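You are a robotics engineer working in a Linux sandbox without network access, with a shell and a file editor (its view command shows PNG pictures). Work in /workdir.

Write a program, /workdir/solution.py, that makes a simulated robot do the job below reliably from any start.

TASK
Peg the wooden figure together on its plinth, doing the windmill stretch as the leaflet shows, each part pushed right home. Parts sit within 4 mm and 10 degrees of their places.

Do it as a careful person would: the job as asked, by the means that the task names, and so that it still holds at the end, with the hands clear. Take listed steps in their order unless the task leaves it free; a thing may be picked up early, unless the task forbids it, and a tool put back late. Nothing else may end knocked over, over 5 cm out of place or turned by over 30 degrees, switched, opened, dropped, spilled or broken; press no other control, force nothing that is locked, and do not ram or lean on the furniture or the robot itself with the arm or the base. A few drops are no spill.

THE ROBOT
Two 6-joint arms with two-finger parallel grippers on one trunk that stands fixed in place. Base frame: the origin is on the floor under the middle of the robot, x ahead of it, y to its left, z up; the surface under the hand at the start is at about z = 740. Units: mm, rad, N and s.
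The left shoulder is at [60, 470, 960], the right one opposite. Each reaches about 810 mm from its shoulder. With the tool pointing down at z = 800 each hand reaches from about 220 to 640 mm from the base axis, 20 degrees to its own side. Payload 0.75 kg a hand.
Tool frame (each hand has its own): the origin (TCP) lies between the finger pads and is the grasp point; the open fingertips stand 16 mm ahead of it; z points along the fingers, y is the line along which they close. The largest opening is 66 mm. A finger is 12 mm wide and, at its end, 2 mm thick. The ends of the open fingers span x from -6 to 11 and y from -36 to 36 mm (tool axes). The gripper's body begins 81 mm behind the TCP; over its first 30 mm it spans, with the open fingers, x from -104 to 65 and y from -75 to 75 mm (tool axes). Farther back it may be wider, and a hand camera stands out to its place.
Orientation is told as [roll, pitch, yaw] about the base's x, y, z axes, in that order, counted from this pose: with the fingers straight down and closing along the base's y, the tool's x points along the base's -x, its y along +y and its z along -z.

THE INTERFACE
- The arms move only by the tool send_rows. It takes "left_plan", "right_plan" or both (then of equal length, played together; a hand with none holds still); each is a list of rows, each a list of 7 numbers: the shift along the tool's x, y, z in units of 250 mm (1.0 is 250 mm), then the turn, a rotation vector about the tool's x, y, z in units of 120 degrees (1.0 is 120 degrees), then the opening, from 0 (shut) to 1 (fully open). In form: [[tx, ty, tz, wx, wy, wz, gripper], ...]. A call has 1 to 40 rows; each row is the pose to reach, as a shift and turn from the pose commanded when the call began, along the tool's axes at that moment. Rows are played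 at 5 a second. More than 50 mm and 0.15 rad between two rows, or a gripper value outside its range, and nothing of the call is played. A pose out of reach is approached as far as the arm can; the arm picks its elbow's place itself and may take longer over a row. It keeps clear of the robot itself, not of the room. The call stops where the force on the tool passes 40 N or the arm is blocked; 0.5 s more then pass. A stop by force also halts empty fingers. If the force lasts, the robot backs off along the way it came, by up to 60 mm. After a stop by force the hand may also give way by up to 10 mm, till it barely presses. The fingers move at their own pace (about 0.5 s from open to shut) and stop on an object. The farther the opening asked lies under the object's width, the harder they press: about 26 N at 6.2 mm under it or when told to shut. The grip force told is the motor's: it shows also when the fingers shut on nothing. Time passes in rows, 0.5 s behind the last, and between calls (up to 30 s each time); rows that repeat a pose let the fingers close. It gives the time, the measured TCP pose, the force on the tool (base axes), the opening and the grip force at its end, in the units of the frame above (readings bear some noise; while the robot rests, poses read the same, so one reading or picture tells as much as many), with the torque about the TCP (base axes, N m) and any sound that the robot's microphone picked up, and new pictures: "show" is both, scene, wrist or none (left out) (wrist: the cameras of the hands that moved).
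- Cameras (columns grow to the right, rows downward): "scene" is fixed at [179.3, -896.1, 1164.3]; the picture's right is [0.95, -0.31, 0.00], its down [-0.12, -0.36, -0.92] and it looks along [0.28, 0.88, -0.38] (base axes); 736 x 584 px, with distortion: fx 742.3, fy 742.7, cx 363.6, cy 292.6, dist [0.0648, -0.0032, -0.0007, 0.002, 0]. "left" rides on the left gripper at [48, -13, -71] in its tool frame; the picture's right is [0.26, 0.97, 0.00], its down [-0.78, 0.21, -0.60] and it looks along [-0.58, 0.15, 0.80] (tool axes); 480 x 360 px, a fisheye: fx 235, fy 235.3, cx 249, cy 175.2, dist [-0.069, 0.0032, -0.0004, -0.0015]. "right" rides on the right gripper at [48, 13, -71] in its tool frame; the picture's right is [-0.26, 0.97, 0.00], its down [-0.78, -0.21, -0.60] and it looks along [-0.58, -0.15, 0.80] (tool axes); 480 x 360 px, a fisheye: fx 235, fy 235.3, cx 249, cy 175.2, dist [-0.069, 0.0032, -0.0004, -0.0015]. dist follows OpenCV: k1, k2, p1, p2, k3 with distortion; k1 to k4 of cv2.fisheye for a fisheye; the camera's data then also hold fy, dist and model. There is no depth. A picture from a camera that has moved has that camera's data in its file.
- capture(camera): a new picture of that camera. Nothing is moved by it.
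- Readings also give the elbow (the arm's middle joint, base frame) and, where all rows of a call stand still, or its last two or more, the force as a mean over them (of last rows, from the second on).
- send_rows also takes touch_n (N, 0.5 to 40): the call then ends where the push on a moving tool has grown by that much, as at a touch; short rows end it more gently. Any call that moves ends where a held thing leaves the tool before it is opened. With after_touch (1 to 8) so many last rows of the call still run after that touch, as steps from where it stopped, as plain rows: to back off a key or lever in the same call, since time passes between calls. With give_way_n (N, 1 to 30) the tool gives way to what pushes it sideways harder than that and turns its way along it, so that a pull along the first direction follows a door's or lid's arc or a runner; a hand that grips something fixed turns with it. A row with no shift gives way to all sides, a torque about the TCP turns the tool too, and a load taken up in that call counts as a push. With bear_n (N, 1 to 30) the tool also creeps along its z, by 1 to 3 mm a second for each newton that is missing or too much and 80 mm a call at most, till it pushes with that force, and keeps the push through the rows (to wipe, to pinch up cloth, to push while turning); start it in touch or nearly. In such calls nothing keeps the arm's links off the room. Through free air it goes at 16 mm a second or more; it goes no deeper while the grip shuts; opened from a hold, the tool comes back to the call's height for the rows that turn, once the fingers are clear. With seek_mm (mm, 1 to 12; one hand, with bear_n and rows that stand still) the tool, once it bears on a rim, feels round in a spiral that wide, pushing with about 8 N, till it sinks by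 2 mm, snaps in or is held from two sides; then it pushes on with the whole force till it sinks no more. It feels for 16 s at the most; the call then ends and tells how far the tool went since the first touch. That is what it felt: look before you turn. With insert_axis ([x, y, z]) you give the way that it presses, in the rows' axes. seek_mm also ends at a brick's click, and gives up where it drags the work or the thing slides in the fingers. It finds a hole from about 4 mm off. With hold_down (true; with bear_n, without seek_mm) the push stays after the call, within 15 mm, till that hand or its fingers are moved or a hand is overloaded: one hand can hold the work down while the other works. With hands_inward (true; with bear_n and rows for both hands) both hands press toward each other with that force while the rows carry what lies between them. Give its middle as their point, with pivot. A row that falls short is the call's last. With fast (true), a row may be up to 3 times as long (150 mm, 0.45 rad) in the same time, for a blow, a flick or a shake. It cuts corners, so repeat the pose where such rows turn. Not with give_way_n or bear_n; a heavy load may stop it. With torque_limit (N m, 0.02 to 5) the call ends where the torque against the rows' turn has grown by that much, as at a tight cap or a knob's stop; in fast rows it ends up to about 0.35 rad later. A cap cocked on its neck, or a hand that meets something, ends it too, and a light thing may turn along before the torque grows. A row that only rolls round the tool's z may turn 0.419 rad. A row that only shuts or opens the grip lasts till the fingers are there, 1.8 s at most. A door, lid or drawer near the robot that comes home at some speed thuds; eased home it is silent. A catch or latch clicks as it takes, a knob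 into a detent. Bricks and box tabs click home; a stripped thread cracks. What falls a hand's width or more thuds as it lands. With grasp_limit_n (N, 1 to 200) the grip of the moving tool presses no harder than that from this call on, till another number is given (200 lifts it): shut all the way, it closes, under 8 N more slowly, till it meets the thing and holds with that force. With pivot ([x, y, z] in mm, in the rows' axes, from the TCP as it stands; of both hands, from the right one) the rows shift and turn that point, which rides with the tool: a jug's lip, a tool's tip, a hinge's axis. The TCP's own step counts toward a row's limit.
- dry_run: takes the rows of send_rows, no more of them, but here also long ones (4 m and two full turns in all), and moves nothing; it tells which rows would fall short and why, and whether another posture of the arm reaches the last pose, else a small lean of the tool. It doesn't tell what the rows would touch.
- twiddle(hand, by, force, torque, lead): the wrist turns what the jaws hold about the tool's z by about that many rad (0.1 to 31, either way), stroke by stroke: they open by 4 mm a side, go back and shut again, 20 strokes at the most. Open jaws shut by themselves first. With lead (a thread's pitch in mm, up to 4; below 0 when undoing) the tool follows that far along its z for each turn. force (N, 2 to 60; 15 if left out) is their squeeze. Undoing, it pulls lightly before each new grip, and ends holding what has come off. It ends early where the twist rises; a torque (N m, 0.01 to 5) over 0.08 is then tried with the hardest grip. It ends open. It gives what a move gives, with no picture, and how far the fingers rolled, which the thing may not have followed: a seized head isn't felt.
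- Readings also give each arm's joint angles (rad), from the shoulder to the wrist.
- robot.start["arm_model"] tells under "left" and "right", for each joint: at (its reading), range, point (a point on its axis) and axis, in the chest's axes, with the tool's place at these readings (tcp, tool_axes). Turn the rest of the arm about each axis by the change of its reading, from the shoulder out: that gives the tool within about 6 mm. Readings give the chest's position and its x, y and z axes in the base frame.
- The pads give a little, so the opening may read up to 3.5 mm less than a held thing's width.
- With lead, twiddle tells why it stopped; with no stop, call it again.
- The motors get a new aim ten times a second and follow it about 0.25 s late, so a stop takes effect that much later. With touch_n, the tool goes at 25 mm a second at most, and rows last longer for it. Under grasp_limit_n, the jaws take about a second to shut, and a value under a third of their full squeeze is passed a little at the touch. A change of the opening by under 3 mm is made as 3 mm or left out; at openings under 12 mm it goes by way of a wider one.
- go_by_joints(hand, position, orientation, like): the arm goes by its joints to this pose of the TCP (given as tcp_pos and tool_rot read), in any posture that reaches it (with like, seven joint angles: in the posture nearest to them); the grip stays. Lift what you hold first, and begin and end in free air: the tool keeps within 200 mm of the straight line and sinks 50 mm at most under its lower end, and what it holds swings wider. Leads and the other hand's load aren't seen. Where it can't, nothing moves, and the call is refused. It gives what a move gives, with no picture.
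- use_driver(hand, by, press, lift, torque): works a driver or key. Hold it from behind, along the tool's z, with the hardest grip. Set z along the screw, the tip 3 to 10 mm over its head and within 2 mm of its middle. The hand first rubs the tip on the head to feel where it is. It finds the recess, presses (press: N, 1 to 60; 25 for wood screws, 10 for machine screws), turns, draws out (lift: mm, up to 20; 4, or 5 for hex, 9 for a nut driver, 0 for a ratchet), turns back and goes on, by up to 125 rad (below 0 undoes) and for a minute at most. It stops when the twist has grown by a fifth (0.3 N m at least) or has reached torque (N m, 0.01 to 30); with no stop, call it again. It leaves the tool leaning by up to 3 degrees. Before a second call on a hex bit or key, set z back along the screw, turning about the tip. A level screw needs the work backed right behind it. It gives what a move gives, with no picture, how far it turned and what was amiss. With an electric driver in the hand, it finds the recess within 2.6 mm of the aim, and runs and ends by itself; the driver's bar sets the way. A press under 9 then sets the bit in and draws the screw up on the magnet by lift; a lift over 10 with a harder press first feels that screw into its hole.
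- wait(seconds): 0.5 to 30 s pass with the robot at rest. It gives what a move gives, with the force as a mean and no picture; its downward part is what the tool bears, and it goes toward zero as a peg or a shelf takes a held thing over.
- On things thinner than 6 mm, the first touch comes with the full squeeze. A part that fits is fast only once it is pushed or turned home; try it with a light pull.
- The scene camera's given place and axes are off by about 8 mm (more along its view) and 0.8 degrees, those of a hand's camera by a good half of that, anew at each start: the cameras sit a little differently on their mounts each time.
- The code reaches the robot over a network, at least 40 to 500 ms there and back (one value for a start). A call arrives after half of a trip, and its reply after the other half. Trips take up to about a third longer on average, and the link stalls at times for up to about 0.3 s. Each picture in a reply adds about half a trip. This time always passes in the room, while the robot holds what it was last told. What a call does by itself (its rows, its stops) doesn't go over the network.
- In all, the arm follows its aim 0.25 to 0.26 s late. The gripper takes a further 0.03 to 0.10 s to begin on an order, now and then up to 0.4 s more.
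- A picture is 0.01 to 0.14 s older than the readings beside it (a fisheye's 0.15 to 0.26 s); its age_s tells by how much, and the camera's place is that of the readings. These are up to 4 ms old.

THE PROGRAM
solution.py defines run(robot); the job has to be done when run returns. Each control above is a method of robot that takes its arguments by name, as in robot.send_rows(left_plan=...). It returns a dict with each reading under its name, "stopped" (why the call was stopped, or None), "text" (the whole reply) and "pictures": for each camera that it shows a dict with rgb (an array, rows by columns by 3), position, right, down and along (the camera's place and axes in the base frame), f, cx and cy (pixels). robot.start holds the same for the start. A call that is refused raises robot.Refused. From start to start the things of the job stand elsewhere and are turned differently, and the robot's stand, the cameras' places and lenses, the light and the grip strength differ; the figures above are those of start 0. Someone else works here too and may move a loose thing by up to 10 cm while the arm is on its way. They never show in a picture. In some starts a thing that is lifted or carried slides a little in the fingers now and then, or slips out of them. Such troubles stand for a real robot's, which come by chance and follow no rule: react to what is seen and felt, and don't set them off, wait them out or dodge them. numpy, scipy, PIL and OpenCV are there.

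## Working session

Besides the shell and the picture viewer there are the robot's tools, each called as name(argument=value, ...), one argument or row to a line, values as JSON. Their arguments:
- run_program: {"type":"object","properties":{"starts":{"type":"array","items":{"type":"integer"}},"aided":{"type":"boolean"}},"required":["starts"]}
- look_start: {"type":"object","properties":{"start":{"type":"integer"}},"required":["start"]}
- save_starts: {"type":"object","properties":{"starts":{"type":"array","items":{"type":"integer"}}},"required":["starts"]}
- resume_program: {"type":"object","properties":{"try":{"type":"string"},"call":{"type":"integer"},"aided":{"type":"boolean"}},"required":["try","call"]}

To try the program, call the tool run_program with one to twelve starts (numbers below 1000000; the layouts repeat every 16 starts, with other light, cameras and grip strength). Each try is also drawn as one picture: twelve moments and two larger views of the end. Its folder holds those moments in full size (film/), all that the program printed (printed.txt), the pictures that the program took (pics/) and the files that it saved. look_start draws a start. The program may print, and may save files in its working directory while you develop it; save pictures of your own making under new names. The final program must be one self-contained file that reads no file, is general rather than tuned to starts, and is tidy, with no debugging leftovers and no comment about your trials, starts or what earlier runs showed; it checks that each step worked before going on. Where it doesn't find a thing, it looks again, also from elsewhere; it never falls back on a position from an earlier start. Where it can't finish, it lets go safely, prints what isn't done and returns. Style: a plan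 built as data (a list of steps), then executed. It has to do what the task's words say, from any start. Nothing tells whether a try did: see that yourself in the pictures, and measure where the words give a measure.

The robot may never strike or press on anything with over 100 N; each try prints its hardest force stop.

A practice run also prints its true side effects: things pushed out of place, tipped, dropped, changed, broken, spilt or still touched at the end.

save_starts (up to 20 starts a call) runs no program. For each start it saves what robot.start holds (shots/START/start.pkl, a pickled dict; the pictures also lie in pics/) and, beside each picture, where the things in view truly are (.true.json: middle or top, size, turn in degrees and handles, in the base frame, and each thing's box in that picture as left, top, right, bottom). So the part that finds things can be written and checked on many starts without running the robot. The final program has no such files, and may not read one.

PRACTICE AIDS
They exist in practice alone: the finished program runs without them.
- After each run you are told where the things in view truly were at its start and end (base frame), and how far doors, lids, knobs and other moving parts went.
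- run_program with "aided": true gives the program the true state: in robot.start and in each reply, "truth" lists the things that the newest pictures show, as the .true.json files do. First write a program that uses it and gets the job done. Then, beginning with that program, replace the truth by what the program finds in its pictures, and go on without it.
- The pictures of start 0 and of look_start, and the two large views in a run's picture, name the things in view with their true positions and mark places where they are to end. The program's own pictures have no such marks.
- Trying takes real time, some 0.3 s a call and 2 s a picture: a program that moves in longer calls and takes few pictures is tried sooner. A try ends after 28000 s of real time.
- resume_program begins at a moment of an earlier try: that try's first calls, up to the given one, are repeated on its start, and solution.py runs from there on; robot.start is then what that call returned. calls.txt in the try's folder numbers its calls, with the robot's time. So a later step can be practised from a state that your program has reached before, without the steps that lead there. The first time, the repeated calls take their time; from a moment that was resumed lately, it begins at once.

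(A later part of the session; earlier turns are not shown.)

```bash
cd /workdir; cat dev/job.py
```

```text
from handle import *

# ---------------------------------------------------------------- the job


class Step:
    """Peg a part of this kind at this place on the plinth, on the parts of these earlier steps."""

    def __init__(self, name, kind, place, *below):
        self.name, self.kind, self.place, self.below = name, kind, place, below


STEPS = [
    Step('left shoe', 'shoe', frame([55, 33, 18])),
    Step('right shoe', 'shoe', frame([55, -33, 18])),
    Step('left shin', 'shin', frame([55, 33, 42]), 'left shoe'),
    Step('right shin', 'shin', frame([55, -33, 42]), 'right shoe'),
    Step('left thigh', 'thigh', frame([55, 33, 108]), 'left shin'),
    Step('right thigh', 'thigh', frame([55, -33, 108]), 'right shin'),
    Step('hip block', 'hip block', frame([55, 0, 178]), 'left thigh', 'right thigh'),
    Step('pegged arm', 'pegged arm', frame([-45, 0, 18])),
    Step('trunk', 'trunk', frame([-45, 0, 152]), 'hip block', 'pegged arm'),
    Step('wristband arm', 'wristband arm', frame([-45, 0, 258]), 'trunk'),
    Step('head', 'head', frame([-45, 0, 152]) @ NECK, 'trunk'),
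]
MOST_MOVES, MOST_TROUBLES = 70, 20


class Job:
    """Works through the steps, one carry at a time, from what the world looks like after each."""

    def __init__(self, world):
        self.world, self.built, self.foreseen = world, {}, set()

    def seat(self, step):
        return self.world.plinth.pose @ step.place

    def resting_on(self, step):
        return [each for each in self.built if step.name in each.below]

    def astray(self):
        """The built steps whose parts are not home."""
        return [step for step, part in self.built.items() if not is_home(part.pose, self.seat(step))]

    def undone(self):
        return [step for step in STEPS if step not in self.built or step in self.astray()]

    def last_step(self, part):
        return [step for step in STEPS if step.kind == part.kind][-1]

    def things_at(self, step, part):
        """What will stand about when this step comes, the part aside."""
        world, earlier = self.world, [each for each in STEPS[:STEPS.index(step)] if each not in self.built]
        used = [thing for thing in world.loose() if thing.kind != step.kind and thing.kind in [each.kind for each in earlier]]
        return standing(world, part, *used) + [Thing(world.belief, each.kind, self.seat(each)) for each in earlier]

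    def put_by(self, part, avoid=()):
        """The cost and legs of setting the part down now where it can be fetched at its turn."""
        world, step = self.world, self.last_step(part)
        return plan_carry(world, part, self.seat(step), standing(world, part), self.things_at(step, part), avoid)

    def early_leg(self, step):
        """A carry that fetches a later part out of a corner that the growing figure would shut off, if there is one."""
        world = self.world
        for part in world.loose():
            last = self.last_step(part)
            if last is not step and part not in self.foreseen:
                self.foreseen.add(part)
                cost, _ = plan_carry(world, part, self.seat(last), self.things_at(last, part))
                if cost > 25:
                    cost_now, legs = self.put_by(part)
                    if cost_now < cost - 3:
                        return legs[0]
        return None

    def next_leg(self, step):
        """The next carry toward this step: of its own part, or of one that is in the way."""
        world, seat = self.world, self.seat(step)
        parts = world.loose(step.kind)
        if not parts:
            raise Trouble(f'no {step.kind} is to be seen')
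        _, legs = min([plan_carry(world, part, seat, standing(world, part)) for part in parts], key=lambda plan: plan[0])
        if legs:
            return legs[0]
        for part in parts:
            for other in sorted(world.loose(), key=lambda thing: np.linalg.norm(thing.middle - part.middle))[1:6]:
                _, legs = plan_carry(world, part, seat, standing(world, part, other))
                avoid = [other.middle, part.middle] + [leg.rest[:3, 3] for leg in legs[:-1]]
                for leg in self.put_by(other, avoid)[1] if legs else ():
                    return leg
        raise Trouble(f'there is no way to carry the {step.kind}')

    def carried_by(self, support, step):
        """Where the part of the step would be if it had swayed with the part that bears it."""
        pose, place = self.built[support].pose, support.place
        height = step.place[2, 3] - place[2, 3]
        return shifted(self.seat(step), (pose - self.seat(support))[:3] @ (0, 0, height, 1))

    def inspect(self):
        """Looks closely at what is built, and takes back the steps whose parts have come off."""
        world, views, lost = self.world, [], []
        for part in self.built.values():
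            part.loosen(doubt(3, 0.03))
        for _ in range(2):
            views += look_at(world, np.mean([part.middle for part in self.built.values()], 0), 300, views)
        for arm in world.arms.values():
            park(world, arm)
        views += world.look('scene')
        for step in sorted(self.built, key=STEPS.index):
            part = self.built[step]
            poses = [part.pose] + [self.carried_by(each, step) for each in self.built if each.name in step.below and each not in lost]
            pose, share = refit(world, views, part, poses)
            proud, aside, lean = off_seat(pose, self.seat(step))
            if share > 0.25 and max(abs(proud) / 20, aside / 40, lean / 0.35) < 1:
                part.put(world.plinth, pose, doubt(0.7, 0.01))
            else:
                lost.append(step)
        for step in reversed(lost):
            if self.resting_on(step):
                self.built[step].put(world.plinth, self.seat(step), doubt(1, 0.01))
            else:
                world.things.remove(self.built.pop(step))
        return views

    def check(self):
        """Sees whether all parts still stand where they stood, and finds those that do not."""
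        world = self.world
        self.built = {step: part for step, part in self.built.items() if part in world.figure()}
        for part in world.loose():
            part.loosen(doubt([0.3, 0.3, 0], [0, 0, 0.01]))
        views = world.look('scene')
        for part in [part for part in world.loose() if world.lacks(part)]:
            world.things.remove(part)
        if self.astray() or any(map(world.lacks, world.figure())) or len(self.built) == len(STEPS):
            views = self.inspect()
        if missing(world):
            take_stock(world, views)

    def mend(self):
        """Brings home what leans or stands proud, by the highest limb that can be reached."""
        world = self.world
        for step in sorted(self.astray(), key=lambda each: (STEPS.index(each) > 7, abs(STEPS.index(each) - 7))):
            leg = plan_hold(world, self.built[step])
            if leg is not None:
                world.failed_grips.append((leg.arm, leg.hold))
                return reseat(world, leg, step.place, not self.resting_on(step))
        raise Trouble('the figure leans and cannot be reached')

    def advance(self, step):
        world = self.world
        leg = self.early_leg(step) or self.next_leg(step)
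        world.failed_grips.append((leg.arm, leg.hold))
        take(world, leg)
        if leg.rest is None:
            self.built[step] = leg.part
            peg_on(world, leg.arm, step.place)
        else:
            set_down(world, leg.arm, leg.rest)
        world.failed_grips.pop()

    def clear_hands(self):
        for arm in self.world.arms.values():
            clear_hand(self.world, arm)

    def work(self):
        troubles, hands_clear = 0, True
        for _ in range(MOST_MOVES):
            try:
                if not hands_clear:
                    self.clear_hands()
                hands_clear = True
                self.check()
                if not self.undone() or troubles > MOST_TROUBLES:
                    return
                if self.astray():
                    self.mend()
                else:
                    self.advance(self.undone()[0])
            except (Trouble, self.world.robot.Refused) as trouble:
                print(f'trouble: {trouble}')
                troubles, hands_clear = troubles + 1, False


def run(robot):
    world = World(robot)
    job = Job(world)
    survey(world)
    job.work()
    job.clear_hands()
    print('not done: ' + ', '.join(step.name for step in job.undone()) if job.undone() else 'the figure is built')
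```

```bash
cd /workdir; cat dev/handle.py
```

```text
from find import *

# ---------------------------------------------------------------- taking, setting down and pegging


def watch(world, part, *cameras):
    """Looks at the part; if it is not where it was believed to be, seeks it close by, and else gives it up."""
    views = world.look(*cameras)
    share, count = world.seen(part)
    if share < 0.4 and count > 10:
        pose, found = refit(world, views, part, [part.pose])
        if found > max(0.33, share + 0.1):
            world.belief.retract()
            part.put(part.carrier, pose, doubt(2, 0.04))
            world.absorb(views)
        elif share < 0.25:
            if part.carrier is world.board:
                world.things.remove(part)
            raise Trouble(f'the {part.kind} is not where it should be')


def steer(world, arm, part, goal, within, tries):
    """Glides to the tool frame that goal() gives, looking and correcting till it is this near."""
    for _ in range(tries):
        middle = part.middle
        world.glide(arm, goal(), 8)
        watch(world, part, arm.hand)
        if np.linalg.norm(part.middle - middle) > 6:
            raise Trouble(f'the {part.kind} gave way to the hand')
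        shift, angle = stride(arm.pose, goal())
        if shift + 30 * angle < within:
            break


def lift(world, arm, height):
    """Raises the tool straight up; the soft shoulder is led on till it has taken the load off its stub."""
    start = arm.pose
    goal = arm.joints_for(shifted(start, 8 * UP))
    aims = arm.aims(np.linspace(arm.q, goal, 4)[1:])
    for _ in range(5):
        if world.play(arm, np.concatenate([aims, aims[-1:], aims[-1:]])):
            raise Trouble(f'the {arm.hand} arm was stopped as it lifted')
        if (arm.pose - start)[2, 3] > 5.5:
            break
        aims = np.array([aims[-1], aims[-1] - (0, 0.012, 0, 0, 0, 0)])
    arm.slack = aims[-1] - arm.q
    world.glide(arm, shifted(start, height * UP), 6)


def grasp(world, leg):
    arm, hold, part = leg.arm, leg.hold, leg.part

    def tool(back):
        return part.pose @ leg.spin @ hold.tool @ frame([0, 0, -back])

    park(world, world.other(arm))
    arm.opening_asked = hold.opening
    planned = tool(BACK)
    travel(world, arm, arm.joints_for(planned))
    part.loosen(doubt([1.5, 1.5, 0.3], [0.01, 0.01, 0.04]))
    watch(world, part, arm.hand)
    shift, angle = stride(planned, tool(BACK))
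    if shift + 50 * angle > 15:
        raise Trouble(f'the {part.kind} lies otherwise than it seemed')
    steer(world, arm, part, lambda: tool(22), 3.5, 3)
    steer(world, arm, part, lambda: tool(0), 1.8, 4)
    world.set_fingers(arm, 0)
    world.set_fingers(arm, 0)
    if not (-1.6 if part.kind == 'trunk' else -5) < arm.opening - hold.width < 4:
        raise Trouble(f'the fingers missed the {part.kind}')
    part.put(arm, part.pose, doubt(2, 0.04))
    arm.held = part
    watch(world, part, arm.hand)


def take(world, leg):
    grasp(world, leg)
    lift(world, leg.arm, RISE)
    leg.part.loosen(doubt(1.5, 0.04))
    watch(world, leg.part, leg.arm.hand)


def holding(part, pose):
    """The tool frame that puts the held part in this pose."""
    return pose @ inverse(part.place)


def bring_over(world, arm, goal, way):
    """Carries the held part over the pose that goal() gives, turned about its hole as suits the arm; gives that turn."""
    part, spins = arm.held, SPINS[arm.held.kind]
    _, best = stance(world, standing(world), arm, holding(part, goal() @ spins), arm.opening + 12, way, -1.5)
    if best is None:
        raise Trouble(f'the {part.kind} lies badly in the hand')
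    travel(world, arm, arm.joints_for(holding(part, shifted(goal(), way * (RISE + 6)) @ spins[best])))
    part.loosen(doubt(2, 0.05))
    watch(world, part, arm.hand, 'scene')
    return spins[best]


def line_up(world, arm, goal, height, within):
    """Brings the held part to this height over the pose that goal() gives, and no farther than within off its line."""
    part = arm.held
    for drop in (8, 2, 1, 0.5, 0, 0, 0):
        grip = part.place
        world.glide(arm, holding(part, shifted(goal(), (height + drop) * UP)), 6)
        part.loosen(doubt(0.4, 0.008))
        watch(world, part, *[arm.hand, 'scene'][:1 + (drop < 8 and part.kind in ('hip block', 'trunk'))])
        if drop < 8 and stride(grip, part.place)[1] > 0.08:
            raise Trouble(f'the {part.kind} turns in the fingers')
        miss = gap(goal(), part.pose)
        if drop < 8 and np.linalg.norm(miss[:2]) + 30 * np.linalg.norm(miss[3:]) < within:
            break


def press(world, arm, goal, forces):
    """Lowers the tool to the goal, pushes down with each force in turn till it is there, and eases off."""
    free = arm.force
    aims = arm.aims(subdivided(np.array([arm.q, *world.line(arm, goal)]), 2.5, 0.02))
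    lead = aims[-1]
    for force in [*forces, None]:
        if world.play(arm, np.concatenate([aims, subdivided(np.array([aims[-1], lead]), 4, 0.02), [lead] * 3])):
            raise Trouble(f'the {arm.hand} arm was stopped as it pushed')
        felt = arm.force - free
        aims = lead[None]
        if force is None or (felt[2] > forces[0] / 2 and (arm.pose - goal)[2, 3] < 1):
            break
        lead = lead + 0.8 * arm.strain(felt - max(force, felt[2]) * UP)
    eased = arm.q + arm.slack
    world.play(arm, np.concatenate([aims, subdivided(np.array([lead, eased]), 8, 0.04), [eased]]))


def let_go(world, arm, carrier, pose, deviations):
    """Opens the hand and draws it off; the part is left about at this pose."""
    part = arm.held
    world.set_fingers(arm, arm.opening + 16)
    part.put(carrier, pose, deviations)
    arm.held = None
    if part.kind == 'trunk':
        # The fingers barely clear the trunk, and the figure would follow the least sideways drag.
        narrower = shifted(arm.pose, -5 * pose[:3, 0])
        world.glide(arm, shifted(narrower, 8 * UP), 2)
        world.glide(arm, shifted(narrower, BACK * UP), 6)
    else:
        world.glide(arm, arm.pose @ frame([0, 0, -BACK]))
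    return part


def set_down(world, arm, pose):
    place = inverse(world.board.pose) @ pose
    place = place @ bring_over(world, arm, lambda: world.board.pose @ place, UP)
    line_up(world, arm, lambda: world.board.pose @ place, 5, 2.5)
    press(world, arm, holding(arm.held, shifted(world.board.pose @ place, -0.5 * UP)), [2])
    place[:2, 3] = (inverse(world.board.pose) @ arm.held.pose)[:2, 3]
    part = let_go(world, arm, world.board, world.board.pose @ place, STANDING if place[2, 2] > 0.99 else doubt(2, 0.04))
    watch(world, part, arm.hand)


def off_seat(pose, seat):
    """How far a part in this pose stands proud of its seat, how far aside, and by how many radians it leans."""
    place = inverse(seat) @ pose
    return place[2, 3], np.linalg.norm(place[:2, 3]), np.linalg.norm(place[:2, 2])


def is_home(pose, seat):
    proud, aside, lean = off_seat(pose, seat)
    return abs(proud) < 2.5 and aside < 3 and lean < 0.11


def push_down(world, arm, seat):
    """Pushes the held part down onto its peg; tells whether it went on."""
    part = arm.held
    press(world, arm, holding(part, seat()), [5, 7, 9])
    part.loosen(doubt(2, 0.05))
    world.plinth.loosen(doubt([0.5, 0.5, 0], [0, 0, 0.004]))
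    watch(world, part, arm.hand, 'scene')
    proud, aside, _ = off_seat(part.pose, seat())
    return proud < 3.5 and aside < 4


def watch_neck(world, arm):
    """Looks at the held head and at the figure, which sways at the least push; gives the frame of its neck."""
    arm.held.loosen(doubt(0.3, 0.015))
    for part in world.figure():
        if part.kind != 'shoe':
            part.loosen(doubt([2, 1, 0.3], 0.006 if part.kind in ('trunk', 'wristband arm') else 0.02))
    watch(world, arm.held, arm.hand, 'scene')
    return next(part.pose @ NECK for part in world.figure() if part.kind == 'trunk')


def face_neck(world, arm, seat):
    """Brings the hole of the held head exactly before the neck."""
    head = arm.held
    world.glide(arm, holding(head, seat() @ frame([0, 0, NECK_LENGTH + 8])), 6)
    for _ in range(7):
        neck = watch_neck(world, arm)
        proud, aside, _ = off_seat(head.pose, neck)
        if aside < 0.7 and proud < NECK_LENGTH + 5.5:
            break
        goal = frame(carry(neck, [0, 0, NECK_LENGTH + 3]), seat()[:3, :3])
        world.inch(arm, holding(head, goal), head.pose[:3, 3])


def slide_along(world, arm, seat, end):
    """Slides the held head along the neck till it is this far from home; tells whether it got there.

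    Where it binds, the figure gives way; the head is then eased round about till the figure springs back.
    """
    head, neck, binds = arm.held, watch_neck(world, arm), 0
    proud = off_seat(head.pose, neck)[0]
    way, line = np.sign(end - proud), (inverse(seat()) @ neck)[:2, 3] * (proud > NECK_LENGTH)
    for _ in range(22):
        easing = rot_z(2.4 * binds - 2.4)[:2, :2] @ (inverse(seat()[:3, :3]) @ UP)[:2] * min(binds, 1 + binds / 12)
        depth = way * min(way * off_seat(head.pose, seat())[0] + 4, way * proud + 7, way * end + 2)
        world.inch(arm, holding(head, seat() @ frame([*(line + easing), depth])), head.pose[:3, 3])
        neck = watch_neck(world, arm)
        before, proud = proud, off_seat(head.pose, neck)[0]
        if way * (end - proud) < 0.6 or (way * (end - proud) < 1.6 and binds > 1):
            return True
        binds = binds + 1 if way * (proud - before) < 1 else 0
    return False


def slide_home(world, arm, seat):
    return slide_along(world, arm, seat, 0)


def draw_off(world, arm, seat):
    """Draws the held part off its peg."""
    if arm.held.kind == 'head':
        slide_along(world, arm, seat, NECK_LENGTH + 3)
    else:
        world.glide(arm, shifted(arm.pose, (PEG_LENGTH + 10 - off_seat(arm.held.pose, seat())[0]) * UP), 4)


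def leave_home(world, arm, seat):
    """Lets the part go on its seat and looks at it."""
    part = let_go(world, arm, world.plinth, seat(), doubt(2, 0.03))
    watch(world, part, arm.hand, 'scene')
    if is_home(part.pose, seat()):
        part.put(world.plinth, seat(), doubt(0.3, 0.004) * (1 + 3 * (part.kind == 'head')))


def peg_on(world, arm, place):
    """Pegs the held part at this place on the plinth."""
    def seat():
        return world.plinth.pose @ place

    kind = arm.held.kind
    place = place @ bring_over(world, arm, seat, seat()[:3, 2])
    for _ in range(3):
        if kind == 'head':
            face_neck(world, arm, seat)
        else:
            line_up(world, arm, seat, PEG_LENGTH + 3, 1)
        if (slide_home if kind == 'head' else push_down)(world, arm, seat):
            return leave_home(world, arm, seat)
        draw_off(world, arm, seat)
    raise Trouble(f'the {kind} does not go on')


def reseat(world, leg, place, bare):
    """Takes hold of a built part that leans or stands proud, and brings it home with all that it is pegged to."""
    def seat():
        return world.plinth.pose @ place

    arm, part = leg.arm, leg.part
    grasp(world, leg)
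    place = min(place @ SPINS[part.kind], key=lambda spun: stride(world.plinth.pose @ spun, part.pose)[1])
    if (slide_home if part.kind == 'head' else push_down)(world, arm, seat) or not bare:
        leave_home(world, arm, seat)
    else:
        draw_off(world, arm, seat)
        peg_on(world, arm, place)


def put_away(world, arm):
    """Sets the held part down on a free spot: as it should stand, or else as it hangs in the fingers."""
    part = arm.held
    hanging = frame(R=(inverse(world.board.pose) @ part.pose)[:3, :3])
    for rest in (RESTS[part.kind], shifted(hanging, -carry(hanging, part.shape.points)[:, 2].min() * UP)):
        rests, hemmed = free_rests(world, standing(world), part.kind, rest)
        tools = holding(part, rests[:, None] @ SPINS[part.kind])
        for i in np.argsort(reach_costs(arm, tools, UP)[1].min(1) + hemmed)[:200]:
            if stance(world, standing(world), arm, tools[i], arm.opening + 16, UP)[0] < 9:
                return set_down(world, arm, rests[i])
    raise Trouble(f'there is no place for the {part.kind}')


def clear_hand(world, arm):
    """Empties the hand and takes it aside."""
    if arm.held is not None:
        world.set_fingers(arm, 0)
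        if arm.opening > 3:
            put_away(world, arm)
        else:
            world.things.remove(arm.held)
            arm.held = None
    if arm.opening_asked == 0:
        world.set_fingers(arm, arm.opening + 24)
    if room_of(world, arm, arm.q[None])[0] < 15:
        world.glide(arm, arm.pose @ frame([0, 0, -BACK]))
        world.look(arm.hand, 'scene')
    park(world, arm)
```

```bash
cd /workdir; cat dev/find.py dev/world.py
```

```text
from holds import *

# ---------------------------------------------------------------- finding the board

BOARD_TOP = 749


def guess_board(views):
    """The rough frame of the kit board: a green oblong with the plinth's black mat on it, and how well it fits."""
    cell, height = 6, 18
    x, y = np.meshgrid(np.arange(-50, 1050, cell), np.arange(-800, 800, cell), indexing='ij')
    maps = []
    for colour, z in ((GREEN, 0), (BLACK, height)):
        points = np.dstack([x, y, np.full(x.shape, BOARD_TOP + z)])
        cells = [(view, view.cells(view.project(points))) for view in views]
        votes = sum((2 * view.chance[colour][at] - 1) * view.clear[at] for view, at in cells)
        maps.append((votes / np.maximum(1, sum(view.clear[at] for view, at in cells)) ** 0.5).astype(np.float32))
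    offsets = np.dstack(np.meshgrid(*[np.arange(-68, 69) * cell] * 2, indexing='ij'))
    best = -np.inf, None
    for yaw in np.radians(np.arange(-180, 180, 5)):
        local = offsets @ rot_z(yaw)[:2, :2]
        beyond = (np.abs(local - BOARD_MIDDLE) - BOARD_HALF).max(-1)
        mat, plinth = (np.abs(local) < (85, 65)).all(-1), (np.abs(local) < (100, 80)).all(-1)
        green = np.where(beyond < 0, 1 - 2.0 * plinth, -0.5 * (beyond < 45))
        fit = (cv2.filter2D(maps[0], -1, green, borderType=cv2.BORDER_CONSTANT)
               + cv2.filter2D(maps[1], -1, 2.0 * mat, borderType=cv2.BORDER_CONSTANT)) / (np.abs(green).sum() + 2 * mat.sum())
        at = np.unravel_index(np.argmax(fit), fit.shape)
        if fit[at] > best[0]:
            best = fit[at], frame([x[at], y[at], BOARD_TOP], rot_z(yaw))
    return best


# ---------------------------------------------------------------- finding the parts

STANDING = doubt([2.5, 2.5, 0.3], [0.004, 0.004, 0.08])
# How surely a part must have been seen: from afar, after one closer look, and after two.
SURE = (1.15, 1.0, 0.85)
SPECKS = {kind: SHAPES[kind].specks(64) for kind in HOLDS}
PAINTS = {kind: [colour for colour in TINTS if (colours == colour).mean() > 0.2] for kind, (_, _, colours) in SPECKS.items()}


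class Clues:
    """How much each pixel of some views speaks for a part of each colour, given the things that are known."""

    def __init__(self, world, views, known):
        self.views, self.maps = views, []
        for view in views:
            gain, free = 2 * view.akin - 1, view.clear.astype(np.float32)
            for thing in known:
                if thing is world.board or not view.covers(thing):
                    continue
                inside = np.zeros_like(view.clear)
                hull = cv2.convexHull(np.rint(view.project(carry(thing.pose, SKINS[thing.kind]))).astype(np.int32))
                cv2.fillConvexPoly(inside, hull, 1)
                inside = cv2.dilate(inside, np.ones((3, 3))) > 0
                if thing is world.plinth:
                    own = view.chance[[BLACK, BROWN, HAIR]][:, inside].sum(0)
                    gain[:, inside] = np.where(gain[:, inside] > 0, gain[:, inside] * (1 - own), gain[:, inside])
                else:
                    free[inside] *= np.clip(1 - 1.3 * view.akin[PAINTS[thing.kind] + [WOOD]][:, inside].max(0), 0, 1)
            self.maps.append((gain * free, free))

    def hint(self, kind, points):
        """How much the views agree that these points lie inside such a part."""
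        votes = 0
        for view, (gain, _) in zip(self.views, self.maps):
            votes = votes + gain[PAINTS[kind]].max(0)[view.cells(view.project(points))]
        return votes

    def fit(self, kind, poses):
        """For each pose, up to 1: how well the part's colours fill its outline and end there."""
        points, normals, colours = SPECKS[kind]
        points, normals = carry(poses, points), normals @ np.swapaxes(poses[:, :3, :3], 1, 2)
        total, seen = 0, 0.4
        for view, (gain, free) in zip(self.views, self.maps):
            eye = view.pose[:3, 3]
            pixel = np.linalg.norm(points[:, :1] - eye, axis=-1) / view.focal[0]
            facing = (unit(eye - points) * normals).sum(-1)
            share = np.where(facing > -0.1, 0.4 + facing, 0)
            share /= share.sum(1, keepdims=True)
            rim = np.maximum(0, 0.4 - np.abs(facing))
            inner = view.cells(view.project(points - normals * (0.5 + pixel)[..., None]))
            outer = view.cells(view.project(points + normals * (2 + 1.5 * pixel)[..., None]))
            spill = (rim * np.maximum(gain[(colours, *outer)], 0)).sum(1) / (rim.sum(1) + 0.1)
            weight = np.minimum(1, 1.2 / pixel[:, 0])
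            total = total + weight * ((share * gain[(colours, *inner)]).sum(1) - 0.8 * spill)
            seen = seen + weight * (share * free[inner]).sum(1)
        return total / seen


def grounded(kind, places):
    """The places, in the board's frame, raised or lowered till the part touches the table, the board or the plinth."""
    points = carry(places, SPECKS[kind][0])
    on_board = (np.abs(points[..., :2] - BOARD_MIDDLE) < BOARD_HALF).all(-1)
    on_plinth = (np.abs(points[..., :2]) < (88, 68)).all(-1)
    ground = np.where(on_plinth, 18, np.where(on_board, 0, -BOARD_THICKNESS))
    return shifted(places, (ground - points[..., 2]).max(1)[:, None] * UP)


def jostled(kind, poses, mm, rad, rng):
    """The poses, shifted and turned at random about the part's middle."""
    middles = carry(poses, SHAPES[kind].centre)
    R = Rotation.from_rotvec(rng.normal(size=middles.shape) * rad).as_matrix() @ poses[:, :3, :3]
    return frame(middles + rng.normal(size=middles.shape) * mm - R @ SHAPES[kind].centre, R)


def distinct(kind, poses, fits, count, apart):
    """Indices of the best poses, no two of them alike."""
    marks = carry(poses, [(0, 0, 0), (0, 0, 50), (0, 0, 0) if kind in ROUND else (40, 0, 0)]).reshape(len(poses), -1)
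    chosen, fits = [], fits.copy()
    while len(chosen) < count and np.isfinite(fits.max()):
        chosen.append(np.argmax(fits))
        fits[np.linalg.norm(marks - marks[chosen[-1]], axis=1) < apart] = -np.inf
    return chosen


def guess_places(world, clues, kind):
    """A few likely poses of such a part, standing or lying anywhere on or beside the board."""
    rng, shape, count = world.rng, SHAPES[kind], 3000
    postures = np.array([np.eye(3)] * 5 + [RESTS[kind][:3, :3], rot_x(np.pi)]
                        + [rot(angle) for rot in (rot_x, rot_y) for angle in (-np.pi / 2, np.pi / 2)])
    heights = np.array([-((shape.points - shape.centre) @ R[2]).min() for R in postures])
    spots = np.dstack(np.meshgrid(np.arange(-230, 310, 6), np.arange(-450, 451, 6), 0)) + heights[:, None, None, None] * UP
    points = carry(world.board.pose, spots.reshape(-1, 3))
    hints = np.where(points[:, 0] > STAND_FRONT + 30, clues.hint(kind, points), 0).reshape(spots.shape[:-1])
    odds = np.maximum(hints, 0.01).astype(float) ** 3
    odds /= ndimage.gaussian_filter(odds.mean(0), 5) ** 0.6 + 0.01
    picked = np.unravel_index(rng.choice(odds.size, count, p=odds.ravel() / odds.sum()), odds.shape)
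    R = rot_z(rng.uniform(0, 2 * np.pi, count)) @ postures[picked[0]]
    places = grounded(kind, frame(spots[picked] - R @ shape.centre, R))
    for keep, size in ((40, 1), (24, 0.7), (14, 0.5), (8, 0.35), (6, 0.25), (4, 0.15), (3, 0)):
        places = places[distinct(kind, places, clues.fit(kind, world.board.pose @ places), keep, 25)]
        if size:
            many = np.repeat(places, 500 // len(places), 0)
            rad = size * np.where(rng.random((len(many), 1)) < 0.5, (0, 0, 0.5), (0.3, 0.3, 0.3))
            places = np.concatenate([places, grounded(kind, jostled(kind, many, 6 * size, rad, rng))])
    return world.board.pose @ places


def trace_alone(views, kind, pose, deviations, known, reach=8):
    """Fits one part to the edges in views whose cameras are settled; gives its pose and the share of edges found."""
    belief, views = Belief(), [copy.copy(view) for view in views]
    for view in views:
        view.camera = Thing(belief, 'camera', view.pose, doubt(0.3, 0.001))
    part = Thing(belief, kind, pose, deviations)
    traces = belief.absorb(views, [part], [*known, part], reach)
    return part.pose, sum(trace.matches() for trace in traces) / (sum(len(trace.points) for trace in traces) + 15)


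def refit(world, views, part, near):
    """Seeks a part close to these poses, and, if held, swung about the fingertips; gives its pose and its share of edges."""
    known = [thing for thing in world.things if thing is not part]
    clues, poses = Clues(world, views, known), np.array(near)
    for size in (1, 0.6, 0.4, 0.25, 0.15):
        many = np.repeat(poses, 600 // len(poses), 0)
        poses = np.concatenate([poses, jostled(part.kind, many, 6 * size, 0.2 * size, world.rng)])
        poses = poses[distinct(part.kind, poses, clues.fit(part.kind, poses), 5, 6)]
    guesses = [*near, *poses]
    if isinstance(part.carrier, Arm):
        swung = part.carrier.pose @ frame(TIP, rot_y(np.arange(-2, 2, 0.05))) @ frame(-TIP) @ part.place
        guesses.extend(swung[distinct(part.kind, swung, clues.fit(part.kind, swung), 6, 8)])
    return max([trace_alone(views, part.kind, guess, doubt(2.5, 0.06), known, 16) for guess in guesses], key=lambda found: found[1])


def find_part(world, views, kind, known):
    """The best pose for one more such part, how surely it was seen, and how far that pose may be off."""
    clues, found = Clues(world, views, known), []
    for guess in guess_places(world, clues, kind):
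        pose, edges = trace_alone(views, kind, guess, doubt(3, 0.1), known)
        deviations, place = doubt(3, 0.08), inverse(world.board.pose) @ pose
        if place[2, 2] > 0.97 and abs(place[2, 3]) < 6:
            upright = frame(place[:3, 3] * (1, 1, 0), rot_z(np.arctan2(place[1, 0], place[0, 0])))
            standing_pose, standing_edges = trace_alone(views, kind, world.board.pose @ upright, STANDING, known)
            if standing_edges > 0.9 * edges:
                pose, edges, deviations = standing_pose, standing_edges, STANDING
        found.append((edges + clues.fit(kind, pose[None])[0], pose, deviations))
    return max(found, key=lambda each: each[0])


# ---------------------------------------------------------------- looking about


def park(world, arm):
    """Takes the arm aside, to where it hides least of the board from the scene camera."""
    if arm.parked is None:
        spots = np.array([(x, arm.side * y, z) for x, y in ((290, 470), (280, 560), (240, 630), (280, 380)) for z in (1040, 1130)])
        postures = arm.joints_for(frame(spots, DOWN))
        centres, radii = arm.balls(postures, FULL_OPENING)
        eye = world.cameras['scene'].pose[:3, 3]
        targets = [(x, y, z) for x in (-100, 25, 150) for y in (-250, -100, 0, 100, 250) for z in (20, 20 + 200 * (y == 0))]
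        rays, centres = unit(carry(world.board.pose, targets) - eye), centres[:, radii > 0] - eye
        hidden = (np.linalg.norm(np.cross(centres[:, :, None], rays), axis=-1) < radii[radii > 0, None]).any(1).sum(1)
        arm.parked = postures[np.argmin(hidden + 0.3 * np.arange(len(spots)) + 99 * (joint_margin(postures) < 0))]
    if way_length(arm.q, arm.parked) > 40:
        travel(world, arm, arm.parked)


def vantage(world, arm, target, earlier, far):
    """A posture from which the hand's camera sees the target from about this far, and from a new side."""
    heading, slant, reach = (a.ravel() for a in np.meshgrid(np.radians(np.arange(0, 360, 15)), np.radians([15, 28, 40, 50]),
                                                            np.array([0.85, 1, 1.2]) * far))
    ways = (rot_z(heading) @ rot_y(-slant)) @ -UP
    R = rot_z(heading) @ rot_y(0.3 - slant) @ DOWN
    eyes = target - ways * reach[:, None]
    postures = arm.joints_for(frame(eyes - R @ arm.camera.place[:3, 3], R))
    novelty = np.full(len(ways), 0.7)
    for eye in earlier:
        novelty = np.minimum(novelty, np.linalg.norm(ways - unit(target - eye), axis=1))
    costs = (way_length(arm.q, postures) / 4000 + np.abs(reach / far - 1) / 2 + np.abs(slant - 0.6) / 3
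             + np.abs(postures[:, [3, 5]]).sum(1) / 12 - novelty)
    usable = np.flatnonzero(joint_margin(postures) > 0.05)
    for i in usable[np.argsort(costs[usable])]:
        if room_of(world, arm, postures[i:i + 1])[0] >= ROOMY:
            return postures[i]
    return None


def look_over(world, arm, targets, far=360, earlier=()):
    """Views of each of these places from the hand's camera; the belief is corrected by what they show."""
    views = []
    arm.opening_asked = FULL_OPENING
    for target in targets:
        posture = vantage(world, arm, target, [view.pose[:3, 3] for view in [*earlier, *views]], far)
        if posture is not None:
            travel(world, arm, posture)
            views += world.look(arm.hand)
    return views


def look_at(world, target, far, earlier):
    """A view of the place from the nearer hand, and from another side than the earlier views."""
    arm = min(world.arms.values(), key=lambda each: np.linalg.norm(each.shoulder - target))
    park(world, world.other(arm))
    return look_over(world, arm, [target], far, earlier)


def locate(world, kind, views, sweeps):
    """Adds one more part of this kind to the world; looks closer at what may be one, and then at the sweeps."""
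    sweeps, visited = list(sweeps), []
    while True:
        sure, pose, deviations = find_part(world, views, kind, standing(world))
        middle = carry(pose, SHAPES[kind].centre)
        visits = sum(np.linalg.norm(middle - place) < 50 for place in visited)
        if sure > SURE[min(visits, 2)]:
            return world.add(kind, world.board, pose, deviations)
        if sure > 0.6 and visits < 2 and len(visited) < 6:
            visited.append(middle)
            target, far = middle, 240
        elif sweeps:
            target, far = carry(world.board.pose, sweeps.pop(0)), 320
        else:
            return None
        views += look_at(world, target, far, views)


SWEEPS = [(x, y, 20) for x in (-110, 130) for y in (-230, 0, 230)] + [(0, -380, 10), (0, 380, 10)]
# The parts of the kit, the large ones first, so that none is taken for a smaller one.
STOCK = ['trunk', 'hip block', 'pegged arm', 'wristband arm', 'thigh', 'thigh', 'shin', 'shin', 'head', 'shoe', 'shoe']


def missing(world):
    kinds = list(STOCK)
    for thing in world.things[2:]:
        kinds.remove(thing.kind)
    return kinds


def take_stock(world, views, near=None):
    """Finds the parts whose places are not known, looking near this point of the board first."""
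    sweeps = SWEEPS if near is None else sorted(SWEEPS, key=lambda sweep: np.linalg.norm(sweep - near))
    for kind in missing(world):
        sure, pose, deviations = find_part(world, views, kind, standing(world))
        if sure > SURE[0]:
            world.add(kind, world.board, pose, deviations)
    for kind in missing(world):
        locate(world, kind, views, sweeps)


def find_board(world):
    """Finds the board and the plinth; where the first pictures do not show them, from other places."""
    pictures = world.robot.start['pictures']
    for y in (250, 450, 120, None):
        views = [world.view(name, pictures.get(name)) for name in world.cameras]
        fit, pose = guess_board(views)
        if fit > 0.25:
            world.board = world.add('board', None, pose, doubt([18, 18, 3], [1e-4, 1e-4, 0.05]))
            world.plinth = world.add('plinth', world.board, pose, doubt([2, 2, 0.1], [1e-4, 1e-4, 0.02]))
            return world.absorb(views, 30)
        if y is None:
            raise Trouble('the kit board is not to be seen')
        for arm in world.arms.values():
            world.glide(arm, frame([290, arm.side * y, 1080], DOWN), 30)
        pictures = {}


def survey(world):
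    """Looks the board over with every camera and finds the parts."""
    for arm in world.arms.values():
        world.find_fingers(arm)
    find_board(world)
    views = []
    for arm in world.arms.values():
        park(world, world.other(arm))
        views += look_over(world, arm, carry(world.board.pose, [(x, arm.side * y, 20) for x, y in ((-40, 190), (50, 190), (-30, 0))]))
    park(world, arm)
    views += world.look('scene')
    for name, camera in world.cameras.items():
        world.greens[name] = np.median([view.green for view in views if view.camera is camera], 0)
    take_stock(world, views)
from arm import *

# ---------------------------------------------------------------- the robot and what it sees


class Trouble(Exception):
    """A step did not work as planned."""


class World:
    """The robot, its cameras and the kit, kept up to date from every reply and picture."""

    def __init__(self, robot):
        self.robot, self.belief, self.rng = robot, Belief(), np.random.default_rng(0)
        self.arms = {hand: Arm(self.belief, hand, robot.start) for hand in ('left', 'right')}
        self.cameras = {hand: arm.camera for hand, arm in self.arms.items()}
        self.cameras['scene'] = Thing(self.belief, 'camera', told_pose(robot.start['pictures']['scene']), doubt(8, 0.012))
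        self.greens, self.things, self.traces, self.failed_grips = {}, [], [], []
        self.board = self.plinth = None

    def other(self, arm):
        return self.arms['left' if arm.hand == 'right' else 'right']

    def add(self, kind, carrier, pose, deviations):
        place = pose if carrier is None else inverse(carrier.pose) @ pose
        self.things.append(Thing(self.belief, kind, place, deviations, carrier))
        return self.things[-1]

    def loose(self, kind=None):
        """The parts that lie about, neither held nor built in."""
        return [thing for thing in self.things[2:] if thing.carrier is self.board and kind in (None, thing.kind)]

    def figure(self):
        """The parts that are built in."""
        return [thing for thing in self.things if thing.carrier is self.plinth]

    def view(self, name, picture=None, masked=True):
        """A picture of that camera, with the robot taken out of it."""
        if picture is None:
            picture = self.robot.capture(camera=name)['pictures'][name]
        view = View(picture, self.cameras[name], self.greens.get(name))
        for arm in self.arms.values():
            if arm.hand != name:
                centres, radii = arm.balls(arm.q[None], arm.opening)
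                view.mask_balls(np.c_[centres[0], radii + 4][radii > 0])
            for finger in arm.fingers if masked else ():
                loft = finger.shape.lofts[0]
                for low, high in zip(loft.levels[:-1], loft.levels[1:]):
                    points = finger.shape.points[np.abs(finger.shape.points[:, 2] - (low + high) / 2) <= (high - low) / 2]
                    view.mask(carry(finger.pose, points), 2)
        return view

    def absorb(self, views, reach=24):
        self.traces = self.belief.absorb(views, self.things, self.things, reach)
        return views

    def look(self, *names):
        self.board.loosen(doubt([0.05, 0.05, 0], [0, 0, 1e-4]))
        views = self.absorb([self.view(name) for name in names])
        for thing in (self.board, self.plinth):
            share, count = self.seen(thing)
            if share < 0.3 and count > 50:
                self.reconsider(views, thing)
        return views

    def reconsider(self, views, thing):
        """Takes it that the thing was pushed aside, if the views then fit clearly better."""
        matches = sum(trace.matches() for trace in self.traces)
        self.belief.retract()
        covariance = self.belief.covariance.copy()
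        thing.loosen(doubt([8, 8, 0], [0, 0, 0.03]))
        self.absorb(views)
        if sum(trace.matches() for trace in self.traces) < 1.15 * matches + 15:
            self.belief.retract()
            self.belief.covariance = covariance
            self.absorb(views)

    def seen(self, thing):
        """The share of the thing's edges that the last look found, and how many were in sight."""
        traces = [trace for trace in self.traces if trace.thing is thing]
        count = sum(len(trace.points) for trace in traces)
        return sum(trace.matches() for trace in traces) / max(count, 1), count

    def lacks(self, thing):
        """Whether the last look should have shown the thing, and did not."""
        share, count = self.seen(thing)
        return share < 0.15 and count > 25

    def find_fingers(self, arm):
        """Learns how the hand's camera sits on its mount from where it sees the fingers."""
        view = self.view(arm.hand, masked=False)
        self.belief.absorb([view], arm.fingers, arm.fingers)

    def send(self, arm, rows, **options):
        reply = self.robot.send_rows(**{arm.hand + '_plan': rows}, **options)
        for each in self.arms.values():
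            each.read(reply)
        return reply

    def play(self, arm, aims):
        """Sends the joint aims after the first, which is the present one; gives why the arm stopped early, if it did."""
        for first in range(0, len(aims) - 1, 40):
            stopped = self.send(arm, arm.rows(aims[first], aims[first + 1:first + 41]))['stopped']
            if stopped:
                arm.slack = np.zeros(6)
                return stopped
        return None

    def move(self, arm, path, pace=30, rest=1, corners=False):
        """Leads the arm along a joint path at this many millimetres a row."""
        aims = arm.aims(subdivided(np.array([arm.q, *np.repeat(path, 1 + corners, 0)]), pace, pace / 250))
        if self.play(arm, np.concatenate([aims[:1], subdivided(aims, 45, 0.135), np.repeat(aims[-1:], rest, 0)])):
            raise Trouble(f'the {arm.hand} arm was stopped on its way')

    def line(self, arm, goal):
        """The joint path that takes the tool straight to the goal."""
        step = gap(goal, arm.pose)
        count = int(max(np.linalg.norm(step[:3]) / 10, np.linalg.norm(step[3:]) / 0.05)) + 1
        path = arm.joints_for(np.array([nudged(arm.pose, step * (i + 1) / count) for i in range(count)]))
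        if joint_margin(path).min() < -0.13 or np.abs(np.diff([arm.q, *path], axis=0)).max() > 0.7:
            raise Trouble(f'the {arm.hand} arm cannot reach that far')
        return path

    def glide(self, arm, goal, pace=12):
        self.move(arm, self.line(arm, goal), pace)

    def inch(self, arm, goal, at):
        """A short glide, truest at this point, without the shoulder, whose friction is too coarse for it."""
        weights = doubt(1, 50)[:, None] * lever(at - arm.pose[:3, 3])
        J = weights @ joint_slopes(arm.q) * (1, 0, 1, 1, 1, 1)
        step = np.linalg.solve(J.T @ J + 15 ** 2 * np.eye(6), J.T @ weights @ gap(goal, arm.pose))
        if stride(arm.pose_at(arm.q + step), goal)[1] > 0.06:
            return self.glide(arm, goal, 3)
        aims = arm.aims(subdivided(np.array([arm.q, arm.q + step]), 2, 0.015))
        aims[1:, 1], arm.slack[1] = arm.q[1], 0
        if self.play(arm, np.concatenate([aims, aims[-1:]])):
            raise Trouble(f'the {arm.hand} arm was stopped on its way')

    def set_fingers(self, arm, opening, **options):
        arm.opening_asked = float(np.clip(opening, 0, FULL_OPENING))
        return self.send(arm, arm.rows(arm.q, np.array([arm.q] * 2)), **options)
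```

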